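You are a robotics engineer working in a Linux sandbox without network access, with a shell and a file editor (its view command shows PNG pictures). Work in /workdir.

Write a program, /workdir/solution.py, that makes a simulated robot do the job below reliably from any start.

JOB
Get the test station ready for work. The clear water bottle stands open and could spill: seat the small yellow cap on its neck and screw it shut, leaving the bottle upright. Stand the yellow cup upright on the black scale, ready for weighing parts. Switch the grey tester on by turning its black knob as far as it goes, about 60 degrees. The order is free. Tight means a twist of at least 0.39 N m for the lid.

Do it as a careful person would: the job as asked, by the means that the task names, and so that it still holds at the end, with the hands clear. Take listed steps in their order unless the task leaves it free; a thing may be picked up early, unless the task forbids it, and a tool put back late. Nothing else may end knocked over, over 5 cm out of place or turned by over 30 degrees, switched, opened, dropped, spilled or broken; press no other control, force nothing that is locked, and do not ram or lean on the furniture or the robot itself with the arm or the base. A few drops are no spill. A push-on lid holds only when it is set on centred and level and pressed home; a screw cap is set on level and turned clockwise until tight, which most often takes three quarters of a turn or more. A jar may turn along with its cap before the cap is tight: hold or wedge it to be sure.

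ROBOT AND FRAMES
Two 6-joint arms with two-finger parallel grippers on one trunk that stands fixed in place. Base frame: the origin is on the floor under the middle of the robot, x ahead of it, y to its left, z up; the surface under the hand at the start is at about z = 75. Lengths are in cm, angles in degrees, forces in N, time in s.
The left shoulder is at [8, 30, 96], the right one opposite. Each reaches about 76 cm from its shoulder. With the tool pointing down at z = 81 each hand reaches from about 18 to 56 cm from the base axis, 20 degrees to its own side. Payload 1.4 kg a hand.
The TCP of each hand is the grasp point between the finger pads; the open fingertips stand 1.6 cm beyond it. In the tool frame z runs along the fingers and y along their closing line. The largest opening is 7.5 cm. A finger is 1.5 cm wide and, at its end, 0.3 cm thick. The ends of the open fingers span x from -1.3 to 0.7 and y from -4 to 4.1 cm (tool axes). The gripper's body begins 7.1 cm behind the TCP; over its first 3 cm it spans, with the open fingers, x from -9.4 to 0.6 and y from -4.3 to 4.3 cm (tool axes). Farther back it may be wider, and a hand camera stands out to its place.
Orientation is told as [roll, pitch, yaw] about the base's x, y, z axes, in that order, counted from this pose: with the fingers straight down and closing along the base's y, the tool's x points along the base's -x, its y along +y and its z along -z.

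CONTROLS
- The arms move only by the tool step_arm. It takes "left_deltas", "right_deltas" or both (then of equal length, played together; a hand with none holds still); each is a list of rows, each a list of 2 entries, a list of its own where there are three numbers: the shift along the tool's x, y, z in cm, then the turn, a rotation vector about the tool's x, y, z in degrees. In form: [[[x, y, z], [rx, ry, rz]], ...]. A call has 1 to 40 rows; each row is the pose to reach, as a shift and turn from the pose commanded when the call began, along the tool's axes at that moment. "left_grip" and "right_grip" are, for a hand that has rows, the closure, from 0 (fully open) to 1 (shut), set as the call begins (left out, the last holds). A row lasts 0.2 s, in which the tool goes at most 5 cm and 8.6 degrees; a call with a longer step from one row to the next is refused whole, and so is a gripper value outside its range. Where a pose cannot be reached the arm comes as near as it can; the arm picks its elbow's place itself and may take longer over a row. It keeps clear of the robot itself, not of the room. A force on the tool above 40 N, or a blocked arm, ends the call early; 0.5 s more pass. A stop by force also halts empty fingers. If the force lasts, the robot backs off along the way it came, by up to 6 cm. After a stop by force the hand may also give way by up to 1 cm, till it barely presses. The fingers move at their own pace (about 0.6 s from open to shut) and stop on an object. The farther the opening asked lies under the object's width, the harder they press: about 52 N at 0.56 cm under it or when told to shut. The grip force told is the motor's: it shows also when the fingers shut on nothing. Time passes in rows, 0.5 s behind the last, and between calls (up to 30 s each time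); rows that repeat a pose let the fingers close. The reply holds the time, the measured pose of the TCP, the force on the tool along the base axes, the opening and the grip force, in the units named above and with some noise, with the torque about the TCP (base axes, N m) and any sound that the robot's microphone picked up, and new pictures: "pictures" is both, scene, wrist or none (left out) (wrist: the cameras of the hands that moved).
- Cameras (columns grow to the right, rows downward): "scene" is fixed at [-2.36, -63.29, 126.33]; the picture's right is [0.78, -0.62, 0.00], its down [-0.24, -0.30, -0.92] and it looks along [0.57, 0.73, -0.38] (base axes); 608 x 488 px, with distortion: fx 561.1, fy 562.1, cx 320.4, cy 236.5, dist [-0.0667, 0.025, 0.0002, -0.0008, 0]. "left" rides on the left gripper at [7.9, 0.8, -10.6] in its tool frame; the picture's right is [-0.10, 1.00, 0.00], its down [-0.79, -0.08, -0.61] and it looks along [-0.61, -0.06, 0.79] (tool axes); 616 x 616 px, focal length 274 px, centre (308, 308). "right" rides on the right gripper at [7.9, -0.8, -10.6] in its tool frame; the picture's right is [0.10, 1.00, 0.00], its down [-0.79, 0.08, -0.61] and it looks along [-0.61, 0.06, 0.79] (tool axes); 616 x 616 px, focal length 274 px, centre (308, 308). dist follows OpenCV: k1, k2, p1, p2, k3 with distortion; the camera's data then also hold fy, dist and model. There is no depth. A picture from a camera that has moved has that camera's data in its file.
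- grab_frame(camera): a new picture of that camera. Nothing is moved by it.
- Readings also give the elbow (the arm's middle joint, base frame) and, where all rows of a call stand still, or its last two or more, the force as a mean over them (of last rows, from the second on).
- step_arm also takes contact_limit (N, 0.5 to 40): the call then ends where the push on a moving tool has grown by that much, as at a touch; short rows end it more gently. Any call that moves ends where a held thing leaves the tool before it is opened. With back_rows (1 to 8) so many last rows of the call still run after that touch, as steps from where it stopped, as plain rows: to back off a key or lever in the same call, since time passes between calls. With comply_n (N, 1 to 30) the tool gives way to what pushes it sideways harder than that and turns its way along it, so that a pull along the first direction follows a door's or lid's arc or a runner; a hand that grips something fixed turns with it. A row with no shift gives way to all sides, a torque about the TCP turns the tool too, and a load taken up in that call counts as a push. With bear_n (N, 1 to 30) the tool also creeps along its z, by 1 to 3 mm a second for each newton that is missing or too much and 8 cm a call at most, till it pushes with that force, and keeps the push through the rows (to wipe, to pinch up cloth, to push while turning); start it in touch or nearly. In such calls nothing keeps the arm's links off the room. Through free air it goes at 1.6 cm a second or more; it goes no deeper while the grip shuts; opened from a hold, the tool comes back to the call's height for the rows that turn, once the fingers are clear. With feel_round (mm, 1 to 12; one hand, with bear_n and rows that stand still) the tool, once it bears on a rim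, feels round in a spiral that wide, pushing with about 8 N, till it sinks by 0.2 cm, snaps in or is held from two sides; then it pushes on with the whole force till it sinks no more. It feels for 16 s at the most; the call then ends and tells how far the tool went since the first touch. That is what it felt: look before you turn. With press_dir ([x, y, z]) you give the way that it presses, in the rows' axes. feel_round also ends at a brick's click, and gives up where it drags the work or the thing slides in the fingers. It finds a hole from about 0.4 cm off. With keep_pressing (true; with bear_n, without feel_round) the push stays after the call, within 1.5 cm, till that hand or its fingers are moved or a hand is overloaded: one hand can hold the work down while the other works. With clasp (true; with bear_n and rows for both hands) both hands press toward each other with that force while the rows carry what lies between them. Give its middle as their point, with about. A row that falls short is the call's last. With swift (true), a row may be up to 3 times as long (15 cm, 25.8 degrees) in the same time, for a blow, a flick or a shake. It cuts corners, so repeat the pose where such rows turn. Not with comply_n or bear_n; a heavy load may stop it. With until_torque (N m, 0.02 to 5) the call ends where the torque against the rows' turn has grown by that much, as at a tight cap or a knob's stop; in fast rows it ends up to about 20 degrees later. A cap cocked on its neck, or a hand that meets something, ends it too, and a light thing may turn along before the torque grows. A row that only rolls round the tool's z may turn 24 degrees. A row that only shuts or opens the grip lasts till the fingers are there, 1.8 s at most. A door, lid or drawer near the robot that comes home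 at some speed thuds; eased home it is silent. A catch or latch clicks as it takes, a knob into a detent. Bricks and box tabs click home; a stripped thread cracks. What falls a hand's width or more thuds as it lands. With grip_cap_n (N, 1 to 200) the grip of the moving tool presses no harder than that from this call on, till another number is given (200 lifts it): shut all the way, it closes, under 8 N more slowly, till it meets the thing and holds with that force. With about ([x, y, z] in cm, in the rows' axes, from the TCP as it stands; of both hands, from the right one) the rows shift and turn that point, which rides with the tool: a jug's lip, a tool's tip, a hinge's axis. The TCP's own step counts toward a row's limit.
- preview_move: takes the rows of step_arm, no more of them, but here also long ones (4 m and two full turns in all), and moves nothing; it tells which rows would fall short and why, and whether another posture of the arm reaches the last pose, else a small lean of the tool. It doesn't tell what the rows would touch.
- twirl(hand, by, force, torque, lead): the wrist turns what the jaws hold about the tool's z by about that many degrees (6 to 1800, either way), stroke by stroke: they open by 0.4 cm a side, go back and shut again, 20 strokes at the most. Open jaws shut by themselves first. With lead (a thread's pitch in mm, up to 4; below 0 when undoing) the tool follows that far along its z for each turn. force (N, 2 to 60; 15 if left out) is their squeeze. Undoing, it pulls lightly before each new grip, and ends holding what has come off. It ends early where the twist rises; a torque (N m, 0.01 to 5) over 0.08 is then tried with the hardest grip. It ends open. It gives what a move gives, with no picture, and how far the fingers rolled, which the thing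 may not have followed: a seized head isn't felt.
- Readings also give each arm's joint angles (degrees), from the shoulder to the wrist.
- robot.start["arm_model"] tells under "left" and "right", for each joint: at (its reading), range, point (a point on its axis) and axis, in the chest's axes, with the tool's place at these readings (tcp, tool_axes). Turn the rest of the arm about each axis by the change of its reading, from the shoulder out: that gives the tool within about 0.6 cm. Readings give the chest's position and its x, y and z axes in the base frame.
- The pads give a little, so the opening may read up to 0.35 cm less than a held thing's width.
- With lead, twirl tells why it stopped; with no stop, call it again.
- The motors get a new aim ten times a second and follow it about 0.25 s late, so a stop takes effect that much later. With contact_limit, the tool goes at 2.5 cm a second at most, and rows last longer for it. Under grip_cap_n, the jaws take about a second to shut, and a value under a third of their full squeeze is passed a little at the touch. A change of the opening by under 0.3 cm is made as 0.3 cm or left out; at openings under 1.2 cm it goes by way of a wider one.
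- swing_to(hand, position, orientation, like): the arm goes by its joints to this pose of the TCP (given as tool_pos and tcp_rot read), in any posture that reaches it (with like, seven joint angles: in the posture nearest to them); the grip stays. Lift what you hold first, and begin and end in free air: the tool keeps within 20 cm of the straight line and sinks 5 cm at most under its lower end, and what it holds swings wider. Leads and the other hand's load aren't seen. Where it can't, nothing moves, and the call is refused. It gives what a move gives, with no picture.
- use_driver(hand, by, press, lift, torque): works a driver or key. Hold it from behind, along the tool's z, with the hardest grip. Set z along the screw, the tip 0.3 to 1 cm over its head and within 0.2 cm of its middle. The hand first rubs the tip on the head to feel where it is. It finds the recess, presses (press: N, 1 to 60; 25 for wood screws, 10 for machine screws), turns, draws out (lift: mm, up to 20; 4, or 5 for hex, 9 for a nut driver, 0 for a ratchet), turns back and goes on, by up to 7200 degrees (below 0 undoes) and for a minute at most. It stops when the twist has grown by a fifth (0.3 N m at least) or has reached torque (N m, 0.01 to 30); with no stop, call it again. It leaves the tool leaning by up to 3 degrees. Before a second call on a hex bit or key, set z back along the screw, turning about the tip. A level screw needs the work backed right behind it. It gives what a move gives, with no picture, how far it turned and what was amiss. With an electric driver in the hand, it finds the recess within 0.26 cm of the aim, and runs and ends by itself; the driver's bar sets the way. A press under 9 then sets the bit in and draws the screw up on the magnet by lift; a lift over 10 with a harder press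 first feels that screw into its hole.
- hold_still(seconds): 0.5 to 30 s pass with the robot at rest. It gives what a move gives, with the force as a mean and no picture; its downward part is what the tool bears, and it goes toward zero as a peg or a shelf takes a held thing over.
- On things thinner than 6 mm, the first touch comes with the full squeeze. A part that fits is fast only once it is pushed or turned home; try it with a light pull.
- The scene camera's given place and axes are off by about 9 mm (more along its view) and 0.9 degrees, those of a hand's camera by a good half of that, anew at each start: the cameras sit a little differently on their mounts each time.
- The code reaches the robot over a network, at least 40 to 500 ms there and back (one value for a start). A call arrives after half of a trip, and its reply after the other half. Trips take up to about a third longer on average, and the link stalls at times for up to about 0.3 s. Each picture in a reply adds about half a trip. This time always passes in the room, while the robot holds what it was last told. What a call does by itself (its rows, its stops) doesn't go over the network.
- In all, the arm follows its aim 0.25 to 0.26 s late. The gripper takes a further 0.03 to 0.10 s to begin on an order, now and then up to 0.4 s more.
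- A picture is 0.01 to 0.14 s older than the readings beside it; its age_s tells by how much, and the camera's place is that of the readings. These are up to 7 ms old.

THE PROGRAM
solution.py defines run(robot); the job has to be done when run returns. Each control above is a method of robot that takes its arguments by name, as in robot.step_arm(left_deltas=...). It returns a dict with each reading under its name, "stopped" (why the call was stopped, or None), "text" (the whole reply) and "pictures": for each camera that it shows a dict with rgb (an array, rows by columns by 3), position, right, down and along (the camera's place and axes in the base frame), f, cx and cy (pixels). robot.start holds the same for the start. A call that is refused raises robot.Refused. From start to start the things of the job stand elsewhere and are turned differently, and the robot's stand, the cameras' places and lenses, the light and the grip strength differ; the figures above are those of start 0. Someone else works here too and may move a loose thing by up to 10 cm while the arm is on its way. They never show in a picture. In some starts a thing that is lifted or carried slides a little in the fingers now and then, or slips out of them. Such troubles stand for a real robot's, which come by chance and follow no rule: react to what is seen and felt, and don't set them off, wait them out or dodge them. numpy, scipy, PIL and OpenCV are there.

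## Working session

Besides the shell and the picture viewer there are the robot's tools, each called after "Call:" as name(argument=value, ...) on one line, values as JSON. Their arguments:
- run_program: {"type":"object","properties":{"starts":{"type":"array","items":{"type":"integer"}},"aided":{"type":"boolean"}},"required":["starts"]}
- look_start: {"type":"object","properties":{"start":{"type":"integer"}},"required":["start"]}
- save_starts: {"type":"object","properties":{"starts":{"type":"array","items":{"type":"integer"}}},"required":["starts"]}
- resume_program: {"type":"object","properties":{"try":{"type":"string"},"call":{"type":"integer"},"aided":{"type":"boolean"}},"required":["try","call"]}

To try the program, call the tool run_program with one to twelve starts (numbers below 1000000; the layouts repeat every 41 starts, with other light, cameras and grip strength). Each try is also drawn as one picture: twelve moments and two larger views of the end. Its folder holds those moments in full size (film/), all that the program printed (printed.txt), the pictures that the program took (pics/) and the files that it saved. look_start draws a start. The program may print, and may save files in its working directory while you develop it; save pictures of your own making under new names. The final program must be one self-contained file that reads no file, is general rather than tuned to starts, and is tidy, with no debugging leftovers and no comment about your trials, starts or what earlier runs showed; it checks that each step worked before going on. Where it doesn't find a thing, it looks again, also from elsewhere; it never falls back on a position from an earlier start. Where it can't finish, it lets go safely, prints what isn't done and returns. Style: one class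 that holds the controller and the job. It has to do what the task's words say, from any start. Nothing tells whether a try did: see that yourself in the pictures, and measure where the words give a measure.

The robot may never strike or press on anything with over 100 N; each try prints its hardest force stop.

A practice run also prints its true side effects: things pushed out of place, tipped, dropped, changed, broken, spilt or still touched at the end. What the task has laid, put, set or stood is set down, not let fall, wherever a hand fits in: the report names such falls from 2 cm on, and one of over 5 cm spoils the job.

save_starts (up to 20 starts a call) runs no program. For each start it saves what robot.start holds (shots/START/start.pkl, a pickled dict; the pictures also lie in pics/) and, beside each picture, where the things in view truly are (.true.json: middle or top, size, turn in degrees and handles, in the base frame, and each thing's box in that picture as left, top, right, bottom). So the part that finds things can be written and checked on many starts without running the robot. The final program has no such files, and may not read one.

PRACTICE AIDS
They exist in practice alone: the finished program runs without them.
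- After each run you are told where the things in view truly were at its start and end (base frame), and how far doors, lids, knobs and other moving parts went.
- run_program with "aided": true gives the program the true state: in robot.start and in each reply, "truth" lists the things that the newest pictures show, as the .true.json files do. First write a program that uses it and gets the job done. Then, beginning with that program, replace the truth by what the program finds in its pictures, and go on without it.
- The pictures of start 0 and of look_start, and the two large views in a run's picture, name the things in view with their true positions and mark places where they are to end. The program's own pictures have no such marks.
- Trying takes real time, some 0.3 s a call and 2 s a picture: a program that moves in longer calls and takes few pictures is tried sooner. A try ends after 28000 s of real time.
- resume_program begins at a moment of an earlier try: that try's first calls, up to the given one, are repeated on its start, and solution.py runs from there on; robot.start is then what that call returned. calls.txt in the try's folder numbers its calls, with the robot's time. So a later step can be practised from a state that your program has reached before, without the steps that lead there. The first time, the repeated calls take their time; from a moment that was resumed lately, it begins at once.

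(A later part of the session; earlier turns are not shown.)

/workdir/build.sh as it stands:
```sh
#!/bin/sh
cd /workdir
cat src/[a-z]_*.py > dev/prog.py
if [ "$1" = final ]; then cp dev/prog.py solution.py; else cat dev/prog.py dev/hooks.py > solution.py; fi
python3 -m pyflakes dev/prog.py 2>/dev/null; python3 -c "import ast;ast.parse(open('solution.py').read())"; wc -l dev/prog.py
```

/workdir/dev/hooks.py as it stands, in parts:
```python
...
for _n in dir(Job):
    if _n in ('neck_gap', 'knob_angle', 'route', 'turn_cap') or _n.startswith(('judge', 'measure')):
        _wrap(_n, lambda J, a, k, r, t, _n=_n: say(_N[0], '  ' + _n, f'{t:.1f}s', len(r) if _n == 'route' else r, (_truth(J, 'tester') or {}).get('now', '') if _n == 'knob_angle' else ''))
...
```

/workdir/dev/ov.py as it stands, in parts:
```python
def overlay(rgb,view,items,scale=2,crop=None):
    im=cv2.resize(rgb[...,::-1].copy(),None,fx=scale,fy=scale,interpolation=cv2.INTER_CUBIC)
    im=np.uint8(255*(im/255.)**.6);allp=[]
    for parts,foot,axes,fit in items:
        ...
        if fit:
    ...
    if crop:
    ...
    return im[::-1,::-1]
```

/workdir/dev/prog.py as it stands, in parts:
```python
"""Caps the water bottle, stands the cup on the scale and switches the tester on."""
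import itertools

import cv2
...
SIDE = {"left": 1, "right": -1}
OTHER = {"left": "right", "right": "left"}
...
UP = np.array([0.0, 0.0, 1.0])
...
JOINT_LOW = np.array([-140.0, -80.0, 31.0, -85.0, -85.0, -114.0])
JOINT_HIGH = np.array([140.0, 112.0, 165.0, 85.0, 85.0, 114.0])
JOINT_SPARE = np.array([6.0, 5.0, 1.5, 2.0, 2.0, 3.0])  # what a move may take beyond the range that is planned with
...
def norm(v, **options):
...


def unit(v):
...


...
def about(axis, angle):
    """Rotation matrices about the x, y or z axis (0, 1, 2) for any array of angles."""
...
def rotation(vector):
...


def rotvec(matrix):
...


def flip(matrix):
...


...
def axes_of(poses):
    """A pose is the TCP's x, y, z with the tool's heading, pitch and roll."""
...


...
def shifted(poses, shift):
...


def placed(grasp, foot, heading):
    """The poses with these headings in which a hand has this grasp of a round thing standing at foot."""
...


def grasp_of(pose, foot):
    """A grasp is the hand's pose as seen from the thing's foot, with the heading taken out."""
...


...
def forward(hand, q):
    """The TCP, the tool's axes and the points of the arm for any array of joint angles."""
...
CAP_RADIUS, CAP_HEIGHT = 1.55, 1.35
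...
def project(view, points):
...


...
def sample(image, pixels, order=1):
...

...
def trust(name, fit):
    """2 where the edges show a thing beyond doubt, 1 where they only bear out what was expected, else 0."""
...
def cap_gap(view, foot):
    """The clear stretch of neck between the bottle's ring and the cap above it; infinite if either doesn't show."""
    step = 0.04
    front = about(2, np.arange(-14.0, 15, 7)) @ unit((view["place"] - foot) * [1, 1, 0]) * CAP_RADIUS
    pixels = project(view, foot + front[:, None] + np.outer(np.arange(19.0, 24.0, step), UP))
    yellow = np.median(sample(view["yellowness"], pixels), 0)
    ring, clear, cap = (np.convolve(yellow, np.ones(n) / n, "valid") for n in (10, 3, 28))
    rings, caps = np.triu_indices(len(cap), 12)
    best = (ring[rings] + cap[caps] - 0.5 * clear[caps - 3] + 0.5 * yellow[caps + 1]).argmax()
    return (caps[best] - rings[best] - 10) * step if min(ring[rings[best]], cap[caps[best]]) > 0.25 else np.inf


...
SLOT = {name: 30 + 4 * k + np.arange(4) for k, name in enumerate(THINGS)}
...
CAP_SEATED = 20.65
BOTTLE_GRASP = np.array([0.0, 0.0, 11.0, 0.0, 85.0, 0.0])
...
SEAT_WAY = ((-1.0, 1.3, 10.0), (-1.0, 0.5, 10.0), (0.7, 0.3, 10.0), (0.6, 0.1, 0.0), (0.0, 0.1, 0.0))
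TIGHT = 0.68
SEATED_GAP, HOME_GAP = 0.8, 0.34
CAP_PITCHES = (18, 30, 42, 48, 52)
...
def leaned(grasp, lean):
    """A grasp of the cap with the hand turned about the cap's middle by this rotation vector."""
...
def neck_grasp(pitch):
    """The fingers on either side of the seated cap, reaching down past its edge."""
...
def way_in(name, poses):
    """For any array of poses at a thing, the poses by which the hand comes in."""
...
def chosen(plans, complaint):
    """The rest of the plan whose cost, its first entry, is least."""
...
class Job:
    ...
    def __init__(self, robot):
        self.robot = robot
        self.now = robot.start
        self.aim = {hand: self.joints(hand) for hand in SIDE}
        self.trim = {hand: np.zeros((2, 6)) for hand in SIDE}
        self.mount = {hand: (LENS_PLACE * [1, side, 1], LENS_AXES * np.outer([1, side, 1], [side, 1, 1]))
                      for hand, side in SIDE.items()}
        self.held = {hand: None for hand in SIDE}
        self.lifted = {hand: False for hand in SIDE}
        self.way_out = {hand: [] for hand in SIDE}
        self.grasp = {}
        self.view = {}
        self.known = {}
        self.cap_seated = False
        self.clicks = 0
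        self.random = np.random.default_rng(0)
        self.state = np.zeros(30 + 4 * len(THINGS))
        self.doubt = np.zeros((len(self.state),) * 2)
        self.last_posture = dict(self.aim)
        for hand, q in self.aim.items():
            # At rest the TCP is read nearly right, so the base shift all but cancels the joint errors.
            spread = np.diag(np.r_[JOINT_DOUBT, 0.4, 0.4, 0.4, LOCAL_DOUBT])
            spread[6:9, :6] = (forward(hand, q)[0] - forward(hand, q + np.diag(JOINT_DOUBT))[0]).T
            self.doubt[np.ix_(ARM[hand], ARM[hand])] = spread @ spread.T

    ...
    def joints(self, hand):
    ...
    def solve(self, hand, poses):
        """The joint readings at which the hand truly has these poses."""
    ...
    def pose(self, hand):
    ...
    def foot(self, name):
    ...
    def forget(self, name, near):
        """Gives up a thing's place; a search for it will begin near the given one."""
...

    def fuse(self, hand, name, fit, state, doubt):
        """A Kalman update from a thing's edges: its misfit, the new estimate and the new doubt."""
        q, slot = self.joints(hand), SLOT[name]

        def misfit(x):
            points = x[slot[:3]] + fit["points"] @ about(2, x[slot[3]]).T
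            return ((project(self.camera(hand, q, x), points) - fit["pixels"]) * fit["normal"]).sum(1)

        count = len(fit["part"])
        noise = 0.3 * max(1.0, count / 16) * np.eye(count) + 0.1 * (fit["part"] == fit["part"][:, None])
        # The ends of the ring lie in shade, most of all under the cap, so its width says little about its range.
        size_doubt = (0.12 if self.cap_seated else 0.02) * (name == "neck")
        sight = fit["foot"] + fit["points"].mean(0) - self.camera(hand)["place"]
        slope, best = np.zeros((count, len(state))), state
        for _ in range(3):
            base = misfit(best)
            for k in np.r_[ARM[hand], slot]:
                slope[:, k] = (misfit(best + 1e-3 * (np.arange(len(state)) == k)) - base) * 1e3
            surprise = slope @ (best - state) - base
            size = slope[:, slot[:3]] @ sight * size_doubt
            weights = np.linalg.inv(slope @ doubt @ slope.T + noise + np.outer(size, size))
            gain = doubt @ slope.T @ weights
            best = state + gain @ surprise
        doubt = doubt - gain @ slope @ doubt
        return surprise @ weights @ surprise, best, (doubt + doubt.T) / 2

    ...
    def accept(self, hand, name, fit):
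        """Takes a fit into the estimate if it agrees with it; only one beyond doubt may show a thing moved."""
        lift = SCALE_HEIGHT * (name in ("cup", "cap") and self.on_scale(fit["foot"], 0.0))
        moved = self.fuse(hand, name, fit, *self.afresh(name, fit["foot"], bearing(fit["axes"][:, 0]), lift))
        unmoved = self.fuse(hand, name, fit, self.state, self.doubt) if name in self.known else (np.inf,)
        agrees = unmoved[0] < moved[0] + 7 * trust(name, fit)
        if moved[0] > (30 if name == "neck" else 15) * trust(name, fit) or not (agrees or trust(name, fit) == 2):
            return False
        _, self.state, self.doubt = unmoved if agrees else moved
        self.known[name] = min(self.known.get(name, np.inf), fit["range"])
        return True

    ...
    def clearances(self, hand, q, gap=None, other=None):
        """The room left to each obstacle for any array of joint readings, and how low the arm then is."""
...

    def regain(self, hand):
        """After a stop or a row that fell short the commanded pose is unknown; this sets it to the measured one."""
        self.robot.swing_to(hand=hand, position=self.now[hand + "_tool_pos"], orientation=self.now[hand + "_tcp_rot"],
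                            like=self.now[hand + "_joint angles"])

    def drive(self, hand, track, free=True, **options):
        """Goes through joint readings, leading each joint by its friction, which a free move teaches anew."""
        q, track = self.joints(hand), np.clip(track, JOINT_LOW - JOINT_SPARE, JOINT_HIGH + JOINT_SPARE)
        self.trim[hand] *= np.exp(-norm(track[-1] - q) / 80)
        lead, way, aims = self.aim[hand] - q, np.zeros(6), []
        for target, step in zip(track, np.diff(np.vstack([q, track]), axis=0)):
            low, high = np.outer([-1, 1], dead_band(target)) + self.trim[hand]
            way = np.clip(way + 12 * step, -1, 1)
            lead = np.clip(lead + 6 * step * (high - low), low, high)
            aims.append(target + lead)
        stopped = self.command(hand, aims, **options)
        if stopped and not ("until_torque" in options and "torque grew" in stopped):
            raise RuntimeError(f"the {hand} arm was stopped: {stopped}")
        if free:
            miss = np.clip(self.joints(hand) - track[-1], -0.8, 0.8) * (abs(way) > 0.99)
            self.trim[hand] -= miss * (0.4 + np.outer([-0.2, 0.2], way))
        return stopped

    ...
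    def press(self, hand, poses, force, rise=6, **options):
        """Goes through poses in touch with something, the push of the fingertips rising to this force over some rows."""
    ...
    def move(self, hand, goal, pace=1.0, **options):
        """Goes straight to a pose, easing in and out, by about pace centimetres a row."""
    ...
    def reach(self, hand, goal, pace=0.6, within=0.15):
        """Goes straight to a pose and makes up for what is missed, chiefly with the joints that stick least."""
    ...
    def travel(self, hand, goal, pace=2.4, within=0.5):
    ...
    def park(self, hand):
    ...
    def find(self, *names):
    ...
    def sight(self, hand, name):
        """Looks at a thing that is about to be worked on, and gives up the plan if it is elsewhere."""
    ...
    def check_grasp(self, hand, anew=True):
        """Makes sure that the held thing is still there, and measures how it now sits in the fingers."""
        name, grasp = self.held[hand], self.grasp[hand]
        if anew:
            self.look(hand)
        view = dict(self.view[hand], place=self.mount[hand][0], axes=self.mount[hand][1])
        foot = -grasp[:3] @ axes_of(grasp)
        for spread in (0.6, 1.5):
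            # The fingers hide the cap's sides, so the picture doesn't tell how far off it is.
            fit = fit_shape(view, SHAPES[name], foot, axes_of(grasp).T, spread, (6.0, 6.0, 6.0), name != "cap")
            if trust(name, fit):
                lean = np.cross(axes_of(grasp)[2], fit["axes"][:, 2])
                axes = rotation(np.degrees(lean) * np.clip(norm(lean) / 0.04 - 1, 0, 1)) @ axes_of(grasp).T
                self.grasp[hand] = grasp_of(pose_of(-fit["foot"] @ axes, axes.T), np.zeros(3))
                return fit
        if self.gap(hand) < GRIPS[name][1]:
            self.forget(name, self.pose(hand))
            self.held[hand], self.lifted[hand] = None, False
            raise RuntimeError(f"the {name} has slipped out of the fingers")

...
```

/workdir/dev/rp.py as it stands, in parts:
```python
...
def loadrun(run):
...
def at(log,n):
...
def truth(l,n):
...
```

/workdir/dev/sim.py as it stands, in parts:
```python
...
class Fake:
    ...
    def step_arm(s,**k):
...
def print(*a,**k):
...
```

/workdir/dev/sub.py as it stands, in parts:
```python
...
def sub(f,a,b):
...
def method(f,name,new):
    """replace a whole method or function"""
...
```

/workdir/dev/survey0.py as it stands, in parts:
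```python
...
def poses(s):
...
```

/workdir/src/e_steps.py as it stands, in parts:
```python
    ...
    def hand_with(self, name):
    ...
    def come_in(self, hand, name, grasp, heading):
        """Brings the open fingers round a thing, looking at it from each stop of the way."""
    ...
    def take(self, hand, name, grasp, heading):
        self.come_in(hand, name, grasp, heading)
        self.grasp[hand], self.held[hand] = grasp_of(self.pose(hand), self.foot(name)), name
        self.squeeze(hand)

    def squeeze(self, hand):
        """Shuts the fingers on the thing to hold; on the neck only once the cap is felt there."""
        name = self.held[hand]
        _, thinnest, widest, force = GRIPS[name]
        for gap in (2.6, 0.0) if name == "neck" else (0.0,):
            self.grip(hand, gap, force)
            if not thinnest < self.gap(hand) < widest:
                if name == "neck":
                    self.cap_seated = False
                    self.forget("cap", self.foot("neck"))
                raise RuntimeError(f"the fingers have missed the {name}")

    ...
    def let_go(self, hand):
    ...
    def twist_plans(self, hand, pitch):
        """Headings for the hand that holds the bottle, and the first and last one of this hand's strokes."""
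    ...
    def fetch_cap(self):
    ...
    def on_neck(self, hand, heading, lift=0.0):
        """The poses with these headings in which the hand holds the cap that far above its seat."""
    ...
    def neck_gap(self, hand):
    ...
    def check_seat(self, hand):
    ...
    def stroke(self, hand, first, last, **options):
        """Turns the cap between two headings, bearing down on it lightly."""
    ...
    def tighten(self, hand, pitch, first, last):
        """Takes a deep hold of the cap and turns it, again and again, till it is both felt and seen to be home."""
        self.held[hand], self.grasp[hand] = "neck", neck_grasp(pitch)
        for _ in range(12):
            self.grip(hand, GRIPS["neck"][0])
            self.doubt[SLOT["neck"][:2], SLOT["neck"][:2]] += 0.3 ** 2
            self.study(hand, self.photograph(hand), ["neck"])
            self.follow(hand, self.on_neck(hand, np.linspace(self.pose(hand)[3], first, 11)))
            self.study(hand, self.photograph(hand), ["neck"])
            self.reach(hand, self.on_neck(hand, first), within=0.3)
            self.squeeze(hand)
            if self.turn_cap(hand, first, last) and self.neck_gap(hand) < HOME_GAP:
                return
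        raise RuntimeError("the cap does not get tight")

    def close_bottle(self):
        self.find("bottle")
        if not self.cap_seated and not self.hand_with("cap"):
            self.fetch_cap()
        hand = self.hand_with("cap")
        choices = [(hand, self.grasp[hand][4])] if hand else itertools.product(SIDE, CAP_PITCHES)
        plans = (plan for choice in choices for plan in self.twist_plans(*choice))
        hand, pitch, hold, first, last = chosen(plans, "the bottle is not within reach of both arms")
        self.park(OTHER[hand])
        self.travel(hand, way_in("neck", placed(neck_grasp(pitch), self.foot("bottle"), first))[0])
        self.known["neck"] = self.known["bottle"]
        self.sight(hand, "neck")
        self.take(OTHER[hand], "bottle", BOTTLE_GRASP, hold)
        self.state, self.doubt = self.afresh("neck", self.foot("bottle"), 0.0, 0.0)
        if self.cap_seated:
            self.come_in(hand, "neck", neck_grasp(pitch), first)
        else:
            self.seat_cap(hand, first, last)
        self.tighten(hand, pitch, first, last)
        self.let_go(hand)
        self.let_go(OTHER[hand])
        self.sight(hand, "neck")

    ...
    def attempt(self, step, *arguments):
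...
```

```bash
cd /workdir; awk '{if ($1+0>0) n=$1+0} n>=72 && n<=98' runs/036_start280/log.txt | grep -v " go r\| look r" | cut -c1-220; sed -n 94,99p runs/036_start280/calls.txt
```

```text
72 172s go l [49.4 19.3 80.8 -13.5 42.2  0.2] miss [0.02 0.05 -0.12] [0.1 0.1 0. ] F [1 0 -3] Tz 0.03 -0.02 gap 3.07 
73  look l scale[79.2 -11.9] | scale:0.7:9 scale:0.7:10 cup:0.8:18 cup:0.8:22
   true cap [50.0, 19.1, 79.6] -90.0 1 
73  grasp cap sup [0.82] [0.55] centre [0.04 -0.01 1.27] was [0.04 -0.01 1.27] true [0.3 -0.07 1.34] turn [0.2 -0.  0.2]
 plan the bottle is not within reach 4.0 
    left 37.5 71.1 6.7 -58.3
73  route 0.8s 3 
74 178s go l [40.4  4.2 107.8 -4.8 37.5 -5.6] miss [-0.01 -0.04 -0.07] [-0.2 -0. -0.2] F [-1 1 -1] Tz -0.04 -0.04 gap 3.07 
75 180s go l [37.4 -5.9 105.6  2.1 39.  -1.8] miss [-0.  -0.06 -0.03] [-0.1 -0.1 -0.2] F [-2 6 -4] Tz -0.06 -0.03 gap 3.07 
76 181s go l [38.3 -6.9 101.3  6.5 37.4 -0. ] miss [0.02 0.04 -0.14] [-0.2 -0.1 -0. ] F [1 -2 2] Tz -0.07 -0.02 gap 3.07 
77  look l neck[0.16 -0.07] | neck:1.0:11 neck:1.0:15
   true cap [38.4, -7.0, 99.8] -70.0 5 
== take right bottle [0. 0. 11. 0. 85. 0.] 71.13644728528413
78 183s grip r 7.5 -> 7.49 0.1
78  route 0.1s 1 
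   true cap [38.5, -7.0, 99.7] -70.0 5 
81  look l neck[0.16 -0.07] | neck:1.0:7 neck:1.0:9
   true cap [38.5, -7.0, 99.7] -70.0 5 
   true cap [38.5, -7.0, 99.7] -70.0 5 
84  look l neck[0.16 -0.07] | neck:1.0:7 neck:1.0:7
   true cap [38.5, -7.0, 99.7] -70.0 5 
87 203s grip r 0.0 -> 5.82 38.8
== seat_cap left 6.711043840875838 -58.28895615912416
88 204s go l [38.1 -6.9 101.  7.3 37.4  2.6] miss [-0.02 0.04 -0.37] [0.6 -0.1 0.9] F [-4 8 -4] Tz 0.05 -0.05 gap 3.07 
89 206s go l [38.1 -6.9 101.8  6.7 38.1  1.4] miss [-0.04 0.02 0.5 ] [-0.5 0.1 -0.9] F [3 -4 3] Tz 0.0 -0.1 gap 3.07 
90 207s go l [38.  -6.9 100.9  7.1 36.8  2.3] miss [-0.1  0.04 -0.51] [0.7 -0.3 1.2] F [-5 6 -3] Tz 0.03 -0.01 gap 3.07 
91 208s go l [38.1 -6.9 101.4  7.1 37.9  2.4] miss [-0.04 0.01 0.08] [0.1 -0.  0.2] F [4 -5 2] Tz -0.05 -0.05 gap 3.07 
92  look l neck[0.3 -0.21] | neck:1.0:6 neck:1.0:7
   true cap [38.5, -6.7, 100.0] -71.0 5 
   true bottle [38.7, -6.8, 85.7] 55.0 0 
92  grasp cap sup [0.91] [0.57] centre [0.15 0.04 1.35] was [0.15 0.04 1.35] true [0.5 0.15 1.28] turn [-0.9 0. -0.9]
93 212s go l [38.2 -7.1 99.3 6.3 43.6 -0.9] miss [0.02 0.04 0.15] [-0.4 -0.1 -0.5] F [2 -6 3] Tz -0.05 -0.07 gap 3.07 
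94 213s go l [38.1 -7.2 99.2 6. 43.3 -1. ] miss [-0.08 -0.07 0.03] [-0.3 -0.1 -0.2] F [0 -1 1] Tz 0.05 -0.06 gap 3.07 
95  look l neck[0.3 -0.21] | neck:0.9:4 neck:0.9:4
   true cap [38.6, -7.0, 98.1] -70.0 2 
   true bottle [38.7, -6.8, 85.7] 55.0 0 
95  grasp cap sup [0.86] [0.55] centre [0.14 -0.01 1.34] was [0.14 -0.01 1.34] true [0.42 0.18 1.23] turn [0.4 0. -0.7]
98 220s go l [38.1 -6.9 101.8  6.8 38.7  1.6] miss [-0.08 0.  0.43] [0.  1.2 -0.1] F [-4 6 -5] Tz 0.03 -0.03 gap 3.07 
== let_go right
94 212.8 s step_arm
95 213.6 s step_arm
96 217.0 s step_arm
97 219.8 s step_arm
98 220.8 s step_arm
99 224.0 s step_arm
```

```bash
cd /workdir; cat dev/res.py; ls dev; grep -l preview dev/*.py | head; cat dev/jt.py
```

```text
"""res.py RUN CALL script.py : solution.py that restores the Job of that moment and runs the script's test(J)."""
import sys,pickle,base64,subprocess,numpy as np
run,n,script=sys.argv[1],int(sys.argv[2]),sys.argv[3]
subprocess.run(['/workdir/build.sh'])
log=pickle.load(open(f'/workdir/runs/{run}/log.pkl','rb'));l=[x for x in log if x['n']==n][0]
k=[x for x in log if x['n']==n+1];k=k[0] if k else l
d={x:k[x] for x in('state','doubt','grasp','mount','known')};d['held']=l['held'];d['aim']=l['aim']
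s=open('/workdir/solution.py').read()
s+=f"\nimport base64\n_D=_pk.loads(base64.b64decode({base64.b64encode(pickle.dumps(d))!r}))\n"+open(script).read()+f'''
def _run(robot):
    J=Job(robot);J.__dict__.update(_D);_N[0]={n};J.last_posture={{h:J.joints(h) for h in SIDE}};test(J)
'''
open('/workdir/solution.py','w').write(s)
__pycache__
ba.py
ba2.pkl
ba2.py
ba3.py
brief.sh
common.py
crop.py
errfit.py
evalset.py
ex.py
exb.py
fric.py
gap.py
gripS.npy
grip_model.py
hooks.py
jt.py
kin.py
kn.py
knob.py
lag.py
lag2.py
lay.py
layouts.pkl
mkset.py
mont.py
old
ov.py
pics.py
plans.py
prog.py
pt1.py
pt2.py
res.py
rp.py
seat.py
seatstat.py
set.pkl
showset.py
sim.py
sub.py
sum.sh
summ.py
survey0.py
t1.py
t2.py
t3.py
t4.py
t5.py
t6.py
t7.py
x1.py
zoom.py
exec(open('/workdir/dev/rp.py').read())
log=loadrun(sys.argv[1])
for l in log:
    if int(sys.argv[2])<=l['n']<=int(sys.argv[3]):
        J,h,_,_=at(log,l['n']);h=sys.argv[4] if len(sys.argv)>4 else h;q=J.joints(h)
        print(l['n'],h[0],q.round(1),'lead',(l['aim'][h]-q).round(1),'db',dead_band(q)[1].round(2),'F',np.round(l['now'][h+'_ft_force']).astype(int),'z',J.pose(h)[2].round(1))
```

```bash
cd /workdir; cat > dev/t8.py <<'EOF'
def prev(J, hand, poses):
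    q = J.solve(hand, poses)
    tcp, axes, _ = forward(hand, np.vstack([J.aim[hand], q]))
    rows = np.stack([(tcp[1:] - tcp[0]) @ axes[0], rotvec(axes[0].T @ axes[1:])], 1)
    return J.robot.preview_move(**{hand + "_deltas": rows.tolist()})
def test(J):
    hand = 'left'
    for first in (20, 6.7, -5, -20, -40, -60):
        way = np.array([placed(leaned(J.grasp[hand], [0, -dip, 0]), J.foot("neck") + about(2, first) @ [ahead, 0, CAP_SEATED + lift], first) for ahead, lift, dip in SEAT_WAY])
        r = prev(J, hand, way)
        room = J.clearances(hand, J.solve(hand, way))[0]
        print(first, {k: v for k, v in r.items() if k not in ('pictures',)} if first == 20 else r['text'])
        print('   ', {k: room[k].round(1).tolist() for k in ('arm', 'mount', 'joints')}, J.solve(hand, way)[0].round(0))
EOF
python3 dev/res.py 036_start280 95 dev/t8.py
```

```text
1442 dev/prog.py
```

Call:
resume_program(try="036_start280", call=95, aided=true)

```text
start 280: the program ran to its end; ended at 214 s after 6 calls; force stops 0; side effects: water bottle is still touched; water bottle/cap is still touched; picture: runs/037_start280/film.png
truly, at the start (base frame, cm): plastic cup middle [47.1, -21.0, 80.0], turned -158.0 degrees; bench scale pan top [80.8, -12.0, 76.8], turned -90.0 degrees; tester power knob middle [77.1, 7.8, 79.0], turned to 0.0 degrees (shut 0.0, open 60.0); water bottle middle [38.7, -6.8, 85.6], turned 55.0 degrees; switch wire middle [48.6, 37.3, 75.1]; first switch lever middle [45.0, 42.1, 75.3], turned to -0.0 degrees (shut 0.0, open 16.0); micro switch middle [45.0, 43.5, 75.3], turned -90.0 degrees; lid middle [50.0, 19.0, 75.6], turned -90.0 degrees; micro switch middle [51.1, 43.2, 75.4], turned -91.0 degrees; test switch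 middle [65.0, -23.5, 75.3], turned -90.0 degrees; switch wire middle [48.2, 55.3, 75.1]; switch wire middle [52.0, 54.4, 75.2]; plug block middle [66.7, 23.8, 75.7], turned -91.0 degrees; black wire middle [67.4, 31.1, 75.3]; switch wire middle [50.8, 55.7, 75.3]; batch card middle [67.0, -39.0, 75.1], turned -86.0 degrees
truly, at the end (base frame, cm): plastic cup middle [77.5, -12.7, 81.8], turned -178.0 degrees; bench scale pan top [80.8, -12.0, 76.8], turned -90.0 degrees; tester power knob middle [77.1, 7.8, 79.0], turned to 60.0 degrees (shut 0.0, open 60.0); water bottle middle [38.7, -6.8, 85.7], turned 55.0 degrees; lid middle [38.6, -7.0, 98.1], turned -70.0 degrees; switch wire middle [64.1, -9.2, 75.1]; front wire end of the test switch middle [63.1, 4.8, 75.1], turned 95.0 degrees; switch wire middle [65.9, -9.2, 75.1]; rear wire end of the test switch middle [66.8, 4.8, 75.1], turned 86.0 degrees; test switch middle [65.0, -23.5, 75.3], turned -90.0 degrees; bench scale tare button middle [70.4, -17.5, 76.9], slid to -0.0 (shut 0.0, open 0.2); thin wire end middle [49.7, 24.8, 75.1], turned -79.0 degrees; bench scale middle [79.0, -12.0, 75.9], turned -90.0 degrees; plug block middle [66.7, 23.8, 75.7], turned -91.0 degrees; batch card middle [67.0, -39.0, 75.1], turned -86.0 degrees
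truly, parts that move: tester power knob turns from 0 (shut) to 60 (open) degrees: 0 at the start, 0 to 60 on the way, 60 at the end; first switch lever turns from 0 (shut) to 16 (open) degrees: -0 at the start, -0 to -0 on the way, -0 at the end; bench scale tare button slides from 0 (shut) to 2 (open) mm: -0 at the start, -0 to -0 on the way, -0 at the end
e': 'lid', 'centre': [38.6, -7.0, 98.1], 'size': [3.2, 3.2, 1.3], 'yaw': -70.0, 'tilt': 2, 'foot_top_z': [97.4, 98.8]}, {'name': 'switch wire', 'centre': [64.1, -9.2, 75.1], 'corners': [[64.9, -22.6, 75.3], [63.1, 4.2, 75.1], [63.1, 4.2, 75.1], [64.9, -22.6, 75.3]], 'top_z': 75.3}, {'name': 'switch wire', 'centre': [65.9, -9.2, 75.1], 'corners': [[66.7, 4.2, 75.1], [66.7, 4.2, 75.1], [65.7, -22.6, 75.3], [65.7, -22.6, 75.3]], 'top_z': 75.3}, {'name': 'test switch', 'centre': [65.0, -23.5, 75.3], 'size': [2.1, 2.0, 0.7], 'yaw': -90.0, 'tilt': 0, 'foot_top_z': [75.0, 75.7]}, {'name': 'bench scale tare button', 'centre': [70.4, -17.5, 76.9], 'handles': [[70.4, -17.5, 77.1]], 'moves': 'slides', 'axis': [0.0, 0.0, -1.0], 'now': -0.0, 'shut_open': [0.0, 0.2]}, {'name': 'thin wire end', 'centre': [49.7, 24.8, 75.1], 'size': [1.4, 0.2, 0.2], 'yaw': -79.0, 'tilt': 1, 'foot_top_z': [75.0, 75.2]}, {'name': 'bench scale', 'centre': [79.0, -12.0, 75.9], 'size': [17.0, 22.0, 1.8], 'yaw': -90.0, 'tilt': 0, 'foot_top_z': [75.0, 76.8]}, {'name': 'plug block', 'centre': [66.7, 23.8, 75.7], 'size': [1.7, 1.4, 0.8], 'yaw': -91.0, 'tilt': 90, 'foot_top_z': [75.0, 76.4]}, {'name': 'batch card', 'centre': [67.0, -39.0, 75.1], 'size': [12.7, 7.6, 0.2], 'yaw': -86.0, 'tilt': 0, 'foot_top_z': [75.0, 75.2]}]}
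    {'arm': [3.4, 3.2, 2.8, 2.7, 2.8], 'mount': [34.1, 34.0, 34.1, 34.6, 34.5], 'joints': [11.0, 13.0, 16.8, 10.7, 10.0]} [-63.  42.  53.  74.  52. -82.]
6.7 left hand would fall short: row 1, 2, 3 (row 1: the arm would meet the other arm; short by 0.7 cm and 6.0 degrees; another posture of the arm reaches the last pose)
    {'arm': [3.6, 2.9, 2.8, 2.7, 2.9], 'mount': [30.7, 30.5, 31.1, 31.6, 31.4], 'joints': [37.3, 37.3, 38.2, 30.2, 29.9]} [-63.  28.  77.  47.  48. -60.]
-5 every row is in reach
    {'arm': [3.4, 2.8, 2.8, 2.8, 3.1], 'mount': [28.0, 27.8, 28.7, 29.3, 29.0], 'joints': [44.3, 44.3, 45.5, 42.8, 42.8]} [-61.  20.  91.  30.  41. -43.]
-20 every row is in reach
    {'arm': [3.3, 2.8, 3.1, 2.9, 3.3], 'mount': [25.1, 24.9, 26.2, 26.9, 26.5], 'joints': [56.8, 56.8, 57.9, 53.9, 54.1]} [-58.  12. 102.  16.  28. -27.]
-40 every row is in reach
    {'arm': [3.4, 3.0, 3.4, 3.3, 3.2], 'mount': [23.1, 22.9, 24.5, 25.3, 24.8], 'joints': [56.2, 54.9, 58.7, 60.9, 61.3]} [-51.   8. 109.   8.   8.  -9.]
-60 every row is in reach
    {'arm': [3.7, 3.3, 3.2, 3.1, 3.1], 'mount': [23.7, 23.5, 25.0, 25.8, 25.3], 'joints': [56.8, 55.4, 59.2, 60.3, 60.7]} [-44.   8. 108.   9. -14.   7.]
```

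```bash
cd /workdir; cat dev/rp.py; cat dev/gap.py | head -30; cat dev/sub.py
```

```text
import sys,pickle,types,glob,time
exec(open('/workdir/dev/prog.py').read());exec(open('/workdir/dev/ov.py').read())
np.set_printoptions(precision=2,suppress=True,linewidth=220)
NAMES={'cap':'lid','cup':'plastic cup','bottle':'water bottle','neck':'water bottle','tester':'tester power knob','scale':'bench scale'}
def rdir(run): return run if '/' in run else glob.glob(f'/workdir/runs/*_start{run}')[-1] if '_' not in run else '/workdir/runs/'+run
def loadrun(run):
    d=sorted(glob.glob(f'/workdir/runs/*_start{run}'))[-1] if '_' not in str(run) else '/workdir/runs/'+run
    log=pickle.load(open(d+'/log.pkl','rb'));files={c:sorted(glob.glob(f'{d}/pics/*_{c}.png')) for c in('left','right','scene')}
    for l in log: l['pics']={c:files[c].pop(0) for c in l['pics']}
    return log
def at(log,n):
    i=[l['n'] for l in log].index(n);l=log[i];J=Job(types.SimpleNamespace(start=log[0]['now']))
    J.now=l['now'];J.state=l['state'].copy();J.held=l['held'];J.grasp=l['grasp'];J.mount=l['mount'];J.known=dict(l['known']);h=l['hand'];J.last_posture={x:J.joints(x) for x in SIDE}
    J.doubt=l.get('doubt',J.doubt).copy()
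    rgb=cv2.imread(l['pics'][h])[...,::-1].copy() if h in l['pics'] else None
    v=None
    if rgb is not None: v=J.view[h]=dict(picture_layers(rgb),hidden=gripper_mask(J.mount[h],J.gap(h)),**J.camera(h))
    return J,h,rgb,v
def truth(l,n):
    for t in l['now'].get('truth') or []:
        if t['name']==NAMES[n]: return t
def true_world(log):
    W={}
    for l in log:
        for n in ('cap','cup','bottle','tester','scale'):
            t=truth(l,n)
            if t and n not in W:
                W[n]=np.r_[t.get('pivot',t['centre'])[:2],75.,bearing(np.array(t['axis'])) if n=='tester' else wrap(t['yaw']+90) if n=='scale' else 0]
    return W
def replay(run,upto=999,cb=None,verbose=True):
    """Re-runs the estimator over the pictures of a run."""
    log=loadrun(run);J=Job(types.SimpleNamespace(start=log[0]['now']));W=true_world(log)
    P=[l for l in log if l['pics']];sur={h:[P[0]]+[l for l in P[1:] if l['hand']==h][:len(SURVEY)] for h in SIDE}
    rd=lambda l,h: cv2.imread(l['pics'][h])[...,::-1].copy()
    seq=[(h,l) for h in SIDE for l in sur[h]]+[(l['hand'],l) for l in P[1+2*len(SURVEY):]]
    for h in SIDE: J.mount[h]=fit_mount(h,[rd(l,h) for l in sur[h]])
    F=[];f0=J.fuse
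    def fu(h,n,fit,*a): r=f0(h,n,fit,*a);F.append(f"/{r[0]:.0f}" if a[0] is J.state else f" {n[:3]}{'?' if trust(n,fit)<2 else ''}:"+''.join(str(min(9,int(x*10))) if y>.3 else '-' for x,y in zip(fit['support'],fit['shown']))+f":{r[0]:.0f}");return r
    J.fuse=fu;out=[]
    for h,l in seq:
        if l['n']>upto: break
        J.now=l['now'];J.held=l.get('held',J.held);J.grasp=l.get('grasp',{})
        for n in J.held.values(): J.known.pop(n,None) if n!='bottle' else 0
        if cb: cb(J,h,l)
        seen=J.study(h,rd(l,h),J.loose_names(),wary=len(out)<12);e={n:(J.foot(n)-truth(l,n).get('pivot',truth(l,n)['centre']))[:2] for n in seen if truth(l,n)}
        out.append((l['n'],h,e))
        if verbose: print(l['n'],h[0],*[f'{n[:3]}({v[0]:.1f},{v[1]:.1f})' for n,v in e.items()],'|',''.join(F))
        F.clear()
    return J,out
exec(open('/workdir/dev/rp.py').read())
import re
def cases(runs):
    for run in runs:
        log=loadrun(run);ns=[int(m) for m in re.findall(r'^(\d+) +neck_gap',open(f'/workdir/runs/{run}/log.txt').read(),re.M)]
        for n in ns:
            J,h,rgb,v=at(log,n);l=[x for x in log if x['n']==n][0];c,b=truth(l,'cap'),truth(l,'bottle')
            yield run,n,J,h,rgb,v,(c['centre'][2]-96.0 if c else np.nan)
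if __name__=='__main__':
    for run,n,J,h,rgb,v,t in cases(sys.argv[1:]):
        foot=J.foot('neck')
        front = about(2, np.arange(-14.0, 15, 7)) @ unit((v["place"] - foot) * [1, 1, 0]) * CAP_RADIUS
        px = project(v, foot + front[:, None] + np.outer(np.arange(18.6, 23.0, .08), UP))
        y=np.median(sample(v["yellowness"], px), 0)
        ex=J.pose(h)[2]-J.on_neck(h,0.0)[2]
        print(run[:3],run[-3:],n,f'{t:.1f} gap {cap_gap(v,foot):.2f} ex {ex:.2f}',''.join(str(int(np.clip(a*8,0,9))) for a in y))
E,C,D,B,A=['/workdir/src/'+x for x in('e_steps.py','c_job.py','d_move.py','b_see.py','a_geom.py')]
def sub(f,a,b):
    s=open(f).read(); assert s.count(a)==1,(f,s.count(a),a); open(f,'w').write(s.replace(a,b))
def method(f,name,new):
    """replace a whole method or function"""
    import re
    s=open(f).read(); m=re.search(r'^( *)def '+name+r'\(.*?(?=^\1def |^\1# |^def |^class |\Z)',s,re.S|re.M); assert m,name
    old=m.group(0); tail=old[len(old.rstrip('\n')):]
    open(f,'w').write(s[:m.start()]+(new.strip('\n')+tail if new else '')+s[m.end():])
```

```bash
cd /workdir; export OMP_NUM_THREADS=1; cat > dev/gap2.py <<'EOF'
exec(open('/workdir/dev/rp.py').read())
import re
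for d in sorted(glob.glob('/workdir/runs/03[2-6]_start*')):
    run=d.split('/')[-1]
    try: log=loadrun(run)
    except Exception as e: continue
    txt=open(d+'/log.txt').read()
    ns=[int(m) for m in re.findall(r'^(\d+) +look . neck',txt,re.M)]
    if len(ns)<3: continue
    out=[]
    for n in (ns[0],ns[-1]):
        try:
            J,h,rgb,v=at(log,n)
        except Exception: continue
        if v is None: continue
        l=[x for x in log if x['n']==n][0];c=truth(l,'cap')
        foot=J.foot('neck')
        front = about(2, np.arange(-14.0, 15, 7)) @ unit((v["place"] - foot) * [1, 1, 0]) * CAP_RADIUS
        px = project(v, foot + front[:, None] + np.outer(np.arange(19, 24.0, .12), UP))
        y=np.median(sample(v["yellowness"], px), 0)
        out.append(f"{n} z{c['centre'][2] if c else 0} gap {cap_gap(v,foot):.2f} "+''.join(str(int(np.clip(a*8,0,9))) for a in y))
    print(run,*out,sep=' | ')
EOF
python3 dev/gap2.py
```

```text
033_start250 | 81 z100.1 gap inf 000000003664100000000011100011000000000000 | 144 z96.0 gap 0.24 000000025663356666666655433333200000001000
033_start255 | 81 z100.2 gap inf 000000013664100000000012210000000000000000 | 147 z96.0 gap 0.24 000000256532456666666655444444442000000000
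033_start260 | 75 z100.2 gap 0.56 343210014664111111100000000010000000000000 | 102 z96.3 gap 0.56 000000000255300003455554543000000000000000
033_start272 | 84 z99.9 gap inf 000000015663100000100000000000000000000000 | 145 z96.0 gap 0.24 035652256666666555434444310000000000000000
033_start275 | 82 z100.1 gap inf 000000013664100000000013210010000000001111 | 142 z96.0 gap 0.20 000000004664346666666665545555543100000000
033_start279 | 86 z100.5 gap inf 001676300000000000244200000000000000000000 | 218 z96.0 gap 0.20 566425666666666655455555555310000000000000
033_start280 | 82 z99.7 gap inf 000000000015664200111112124310000000001111 | 153 z96.0 gap 0.20 100003676446666666666555555555543000000000
033_start284 | 81 z99.9 gap inf 000000000356520000000000242000000000000000 | 158 z96.0 gap 0.20 000000366534566666666554333333332100000000
036_start246 | 80 z100.2 gap inf 000000013665210001011100000000000000000000 | 148 z96.0 gap 0.20 004665225666666655533333200000000000000000
036_start254 | 82 z99.9 gap inf 000000256631000000000000000000000000000000 | 150 z96.0 gap 0.24 233343310256512555555555532220000000000000
036_start257 | 78 z100.3 gap inf 000000046652110000110000000000000000000000 | 105 z96.2 gap 0.40 000000000145200034554444442000000000000000
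036_start260 | 74 z100.0 gap inf 111110012665210111111013221000110000000000 | 139 z96.0 gap 0.24 000000156632566666666655444444443101110110
036_start262 | 85 z100.1 gap inf 000000025652000000010000000000000000000000 | 156 z96.0 gap 0.20 013211466414555555555533333454100000000000
036_start275 | 75 z100.4 gap inf 000000004664100000000003321000000000000001 | 350 z96.0 gap 0.20 110000366533566666666554455555410000000000
036_start279 | 77 z100.5 gap inf 003675200000000000242100000000000000000000 | 140 z96.0 gap 0.20 000010156642566666666655445444453000000000
036_start280 | 77 z99.8 gap inf 000000000001366530000001000134210000000000 | 175 z96.0 gap 0.24 110014664456666666666556666666654100000000
```

```bash
cd /workdir; export OMP_NUM_THREADS=1; cat > /tmp/ed.py <<'EOF'
exec(open('/workdir/dev/sub.py').read())
sub(B,'''    return (caps[best] - rings[best] - 10) * step if min(ring[rings[best]], cap[caps[best]]) > 0.25 else np.inf''',
'''    shown = min(ring[rings[best]], np.median(yellow[caps[best]:][:28])) > 0.25
    return (caps[best] - rings[best] - 10) * step if shown else np.inf''')
# the neck in a held bottle cannot have moved
sub(C,'''        """Takes a fit into the estimate if it agrees with it; only one beyond doubt may show a thing moved."""''',
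'''        """Takes a fit into the estimate if it agrees with it; only one beyond doubt may show a free thing moved."""''')
sub(C,'''        if moved[0] > (30 if name == "neck" else 15) * trust(name, fit) or not (agrees or trust(name, fit) == 2):
''','''        movable = trust(name, fit) == 2 and not (name == "neck" and self.hand_with("bottle"))
        if moved[0] > (30 if name == "neck" else 15) * trust(name, fit) or not (agrees or movable):
''')
sub(C,'''    def fuse(self, hand, name, fit, state, doubt):''','''    def unsettle(self, name, by):
        """Allows for a thing having slid about so far."""
        self.doubt[SLOT[name][:2], SLOT[name][:2]] += by ** 2

    def fuse(self, hand, name, fit, state, doubt):''')
sub(E,'''            self.doubt[SLOT["neck"][:2], SLOT["neck"][:2]] += 0.3 ** 2
''','''            self.unsettle("neck", 0.3)
''')
sub(C,'''        self.lifted = {hand: False for hand in SIDE}
''','''        self.lifted = {hand: False for hand in SIDE}
        self.adrift = {hand: False for hand in SIDE}
''')
method(D,'command','''
    def rows(self, hand, aims):
        """The shifts and turns that take the tool from its commanded pose to each of these joint aims."""
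        tcp, axes, _ = forward(hand, np.vstack([self.aim[hand], aims]))
        return {hand + "_deltas": np.stack([(tcp[1:] - tcp[0]) @ axes[0], rotvec(axes[0].T @ axes[1:])], 1).tolist()}

    def allowed(self, hand, poses):
        """Whether the robot's own guard against hitting itself lets the hand go through these poses."""
        return "fall short" not in self.robot.preview_move(**self.rows(hand, self.solve(hand, poses)))["text"]

    def command(self, hand, aims, **options):
        """Sends joint aims as rows, split where a row would be too long, and tells why they were stopped, if so."""
        aims = np.vstack([self.aim[hand], aims])
        tcp, axes, _ = forward(hand, aims)
        size = np.maximum(norm(np.diff(tcp, axis=0)) / 4.5, norm(rotvec(flip(axes[:-1]) @ axes[1:])) / 7.8)
        aims = np.vstack([np.linspace(a, b, int(n) + 2)[1:] for a, b, n in zip(aims, aims[1:], size)])
        for batch in np.split(aims, range(40, len(aims), 40)):
            self.now = self.robot.step_arm(**self.rows(hand, batch), **options)
            self.clicks += "click" in self.now["text"]
            self.aim[hand], stopped = batch[-1], self.now["stopped"]
            if stopped or "out of reach" in self.now["text"]:
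                self.aim[hand] = self.joints(hand)
                if "torque grew" not in (stopped or ""):
                    self.regain(hand)
                short = norm(forward(hand, batch[-1])[0] - self.now[hand + "_tool_pos"])
                return stopped or ("a pose is out of reach" if short > 2.5 else None)
''')
method(D,'regain','''
    def regain(self, hand):
        """After a stop or a row that fell short the commanded pose is unknown; this sets it to the measured one."""
        self.adrift[hand] = True
        with contextlib.suppress(self.robot.Refused):
            self.robot.swing_to(hand=hand, position=self.now[hand + "_tool_pos"],
                                orientation=self.now[hand + "_tcp_rot"], like=self.now[hand + "_joint angles"])
            self.aim[hand], self.adrift[hand] = self.joints(hand), False
''')
sub(A,'import itertools\n','import contextlib\nimport itertools\n')
sub(D,'''        q, track = self.joints(hand), np.clip(track, JOINT_LOW - JOINT_SPARE, JOINT_HIGH + JOINT_SPARE)
''','''        if free and self.adrift[hand]:
            self.regain(hand)
        q, track = self.joints(hand), np.clip(track, JOINT_LOW - JOINT_SPARE, JOINT_HIGH + JOINT_SPARE)
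''')
sub(D,'''                axes = rotation(np.degrees(lean) * np.clip(norm(lean) / 0.04 - 1, 0, 1)) @ axes_of(grasp).T
''','''                noise = 0.08 if name == "cap" else 0.04
                axes = rotation(np.degrees(lean) * np.clip(norm(lean) / noise - 1, 0, 1)) @ axes_of(grasp).T
''')
sub(E,'''                if name == "neck":
                    self.cap_seated = False
                    self.forget("cap", self.foot("neck"))
''','')
method(E,'seat_cap','''
    def seat_way(self, hand, heading, more=0.0):
        """The poses by which the held cap goes on to the neck, its edge dipped by so much more than usual."""
        return np.array([placed(leaned(self.grasp[hand], [0, -dip * (1 + more), 0]),
                                self.foot("neck") + about(2, heading) @ [ahead, 0, CAP_SEATED + lift], heading)
                         for ahead, lift, dip in SEAT_WAY])

    def seat_cap(self, hand, first, last):
        """Hooks the cap's dipped edge behind the neck, levels it so that it sinks on, and starts the thread."""
        headings = np.arange(first, last + 10, -10.0)
        first = next((h for h in headings if self.allowed(hand, shifted(self.seat_way(hand, h, 0.3), -0.5 * UP))), first)
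        self.way_out[hand] = [self.on_neck(hand, first, 4.0)]
        for more in (0.0, 0.3, -0.2, 0.3):
            for lift in (4.0, 1.8):
                self.reach(hand, self.on_neck(hand, first, lift))
                self.sight(hand, "neck")
                self.check_grasp(hand, anew=False)
            over, *way = self.seat_way(hand, first, more)
            self.reach(hand, over, 0.3)
            self.move(hand, way[0], 0.25, free=False)
            self.press(hand, np.vstack([np.linspace(a, b, 10)[1:] for a, b in zip(way, way[1:])]), -1.0 * UP, rise=4)
            if self.check_seat(hand):
                self.stroke(hand, first, last, until_torque=0.45)
                if self.check_seat(hand):
                    return
                self.stroke(hand, self.pose(hand)[3], first)
        raise RuntimeError("the cap does not sink on the neck")
''')
method(E,'close_bottle','''
    def come_to_neck(self):
        """Plans the work on the bottle and brings the hand that is to turn the cap above the neck."""
        hand = self.hand_with("cap")
        choices = [(hand, self.grasp[hand][4])] if hand else itertools.product(SIDE, CAP_PITCHES)
        plans = (plan for choice in choices for plan in self.twist_plans(*choice))
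        hand, pitch, hold, first, last = chosen(plans, "the bottle is not within reach of both arms")
        self.park(OTHER[hand])
        self.travel(hand, way_in("neck", placed(neck_grasp(pitch), self.foot("bottle"), first))[0])
        self.known["neck"] = self.known["bottle"]
        self.sight(hand, "neck")
        return hand, pitch, hold, first, last

    def close_bottle(self):
        self.find("bottle")
        if not self.hand_with("cap") and "cap" not in self.known:
            self.cap_seated = bool(self.neck_gap(self.come_to_neck()[0]) < RIM_GAP)
        if not self.hand_with("cap") and not self.cap_seated:
            self.fetch_cap()
        hand, pitch, hold, first, last = self.come_to_neck()
        self.take(OTHER[hand], "bottle", BOTTLE_GRASP, hold)
        self.unsettle("neck", 1.0)
        if self.cap_seated:
            self.come_in(hand, "neck", neck_grasp(pitch), first)
        else:
            self.seat_cap(hand, first, last)
        self.tighten(hand, pitch, first, last)
        self.let_go(hand)
        self.let_go(OTHER[hand])
        self.sight(hand, "neck")
''')
sub(C,'SEATED_GAP, HOME_GAP = 0.8, 0.34','RIM_GAP, SEATED_GAP, HOME_GAP = 1.5, 0.8, 0.34')
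sub(E,'''        self.grasp[hand], self.held[hand] = grasp_of(self.pose(hand), self.foot(name)), name
        self.squeeze(hand)
''','''        self.grasp[hand], self.held[hand] = grasp_of(self.pose(hand), self.foot(name)), name
        self.squeeze(hand)
''')
EOF
python3 /tmp/ed.py; grep -n '"cap" in self.known\|known.get\|known\[' src/*.py | cut -c1-150
```

```text
src/c_job.py:221:            nearer = norm(foot - view["place"]) < self.known.get(name, np.inf)
src/c_job.py:237:        self.known[name] = min(self.known.get(name, np.inf), fit["range"])
src/e_steps.py:301:        self.known["neck"] = self.known["bottle"]
```

```bash
cd /workdir; export OMP_NUM_THREADS=1; cat > /tmp/ed.py <<'EOF'
exec(open('/workdir/dev/sub.py').read())
sub(E,'''        if not self.hand_with("cap") and "cap" not in self.known:
            self.cap_seated = bool(self.neck_gap(self.come_to_neck()[0]) < RIM_GAP)
''','''        if not self.hand_with("cap") and (self.cap_seated or not self.attempt(self.find, "cap")):
            self.cap_seated = bool(self.neck_gap(self.come_to_neck()[0]) < RIM_GAP)
            self.forget("cap", self.foot("bottle"))
''')
sub(E,'''        """The poses by which the held cap goes on to the neck, its edge dipped by so much more than usual."""''',
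'''        """The poses by which the held cap goes on to the neck, its edge dipped by this share more than usual."""''')
sub(E,'''    def seat_way(self, hand, heading, more=0.0):''','''    def seat_way(self, hand, heading, more):''')
EOF
python3 /tmp/ed.py; sed -i "s/if _n in ('neck_gap', 'knob_angle', 'route', 'turn_cap')/if _n in ('neck_gap', 'knob_angle', 'route', 'turn_cap', 'allowed', 'regain')/" dev/hooks.py; cat > dev/sum.sh <<'EOF'
#!/bin/sh
# sum.sh RUNPREFIX : one line per try
for d in runs/$1_start*; do echo "$(basename $d) $(grep -c '== push_knob' $d/log.txt)push gaps $(grep neck_gap $d/log.txt | awk '{printf "%.2f ",$4}') turns $(grep -c turn_cap $d/log.txt) nograsp $(grep -c 'grasp None' $d/log.txt) reach $(grep -c 'TEXT.*reach' $d/log.txt) veto $(grep -c 'allowed.*False' $d/log.txt) $(grep '!!\|EVENT' $d/log.txt | cut -c1-110 | head -6 | tr '\n' ';') $(tail -1 $d/log.txt)"; done
EOF
./build.sh; python3 -c "
print([(s,s%41) for s in (275,280,257)])
import numpy as np
print([41*100+k for k in range(41)])"
```

```text
1472 dev/prog.py
[(275, 29), (280, 34), (257, 11)]
[4100, 4101, 4102, 4103, 4104, 4105, 4106, 4107, 4108, 4109, 4110, 4111, 4112, 4113, 4114, 4115, 4116, 4117, 4118, 4119, 4120, 4121, 4122, 4123, 4124, 4125, 4126, 4127, 4128, 4129, 4130, 4131, 4132, 4133, 4134, 4135, 4136, 4137, 4138, 4139, 4140]
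```

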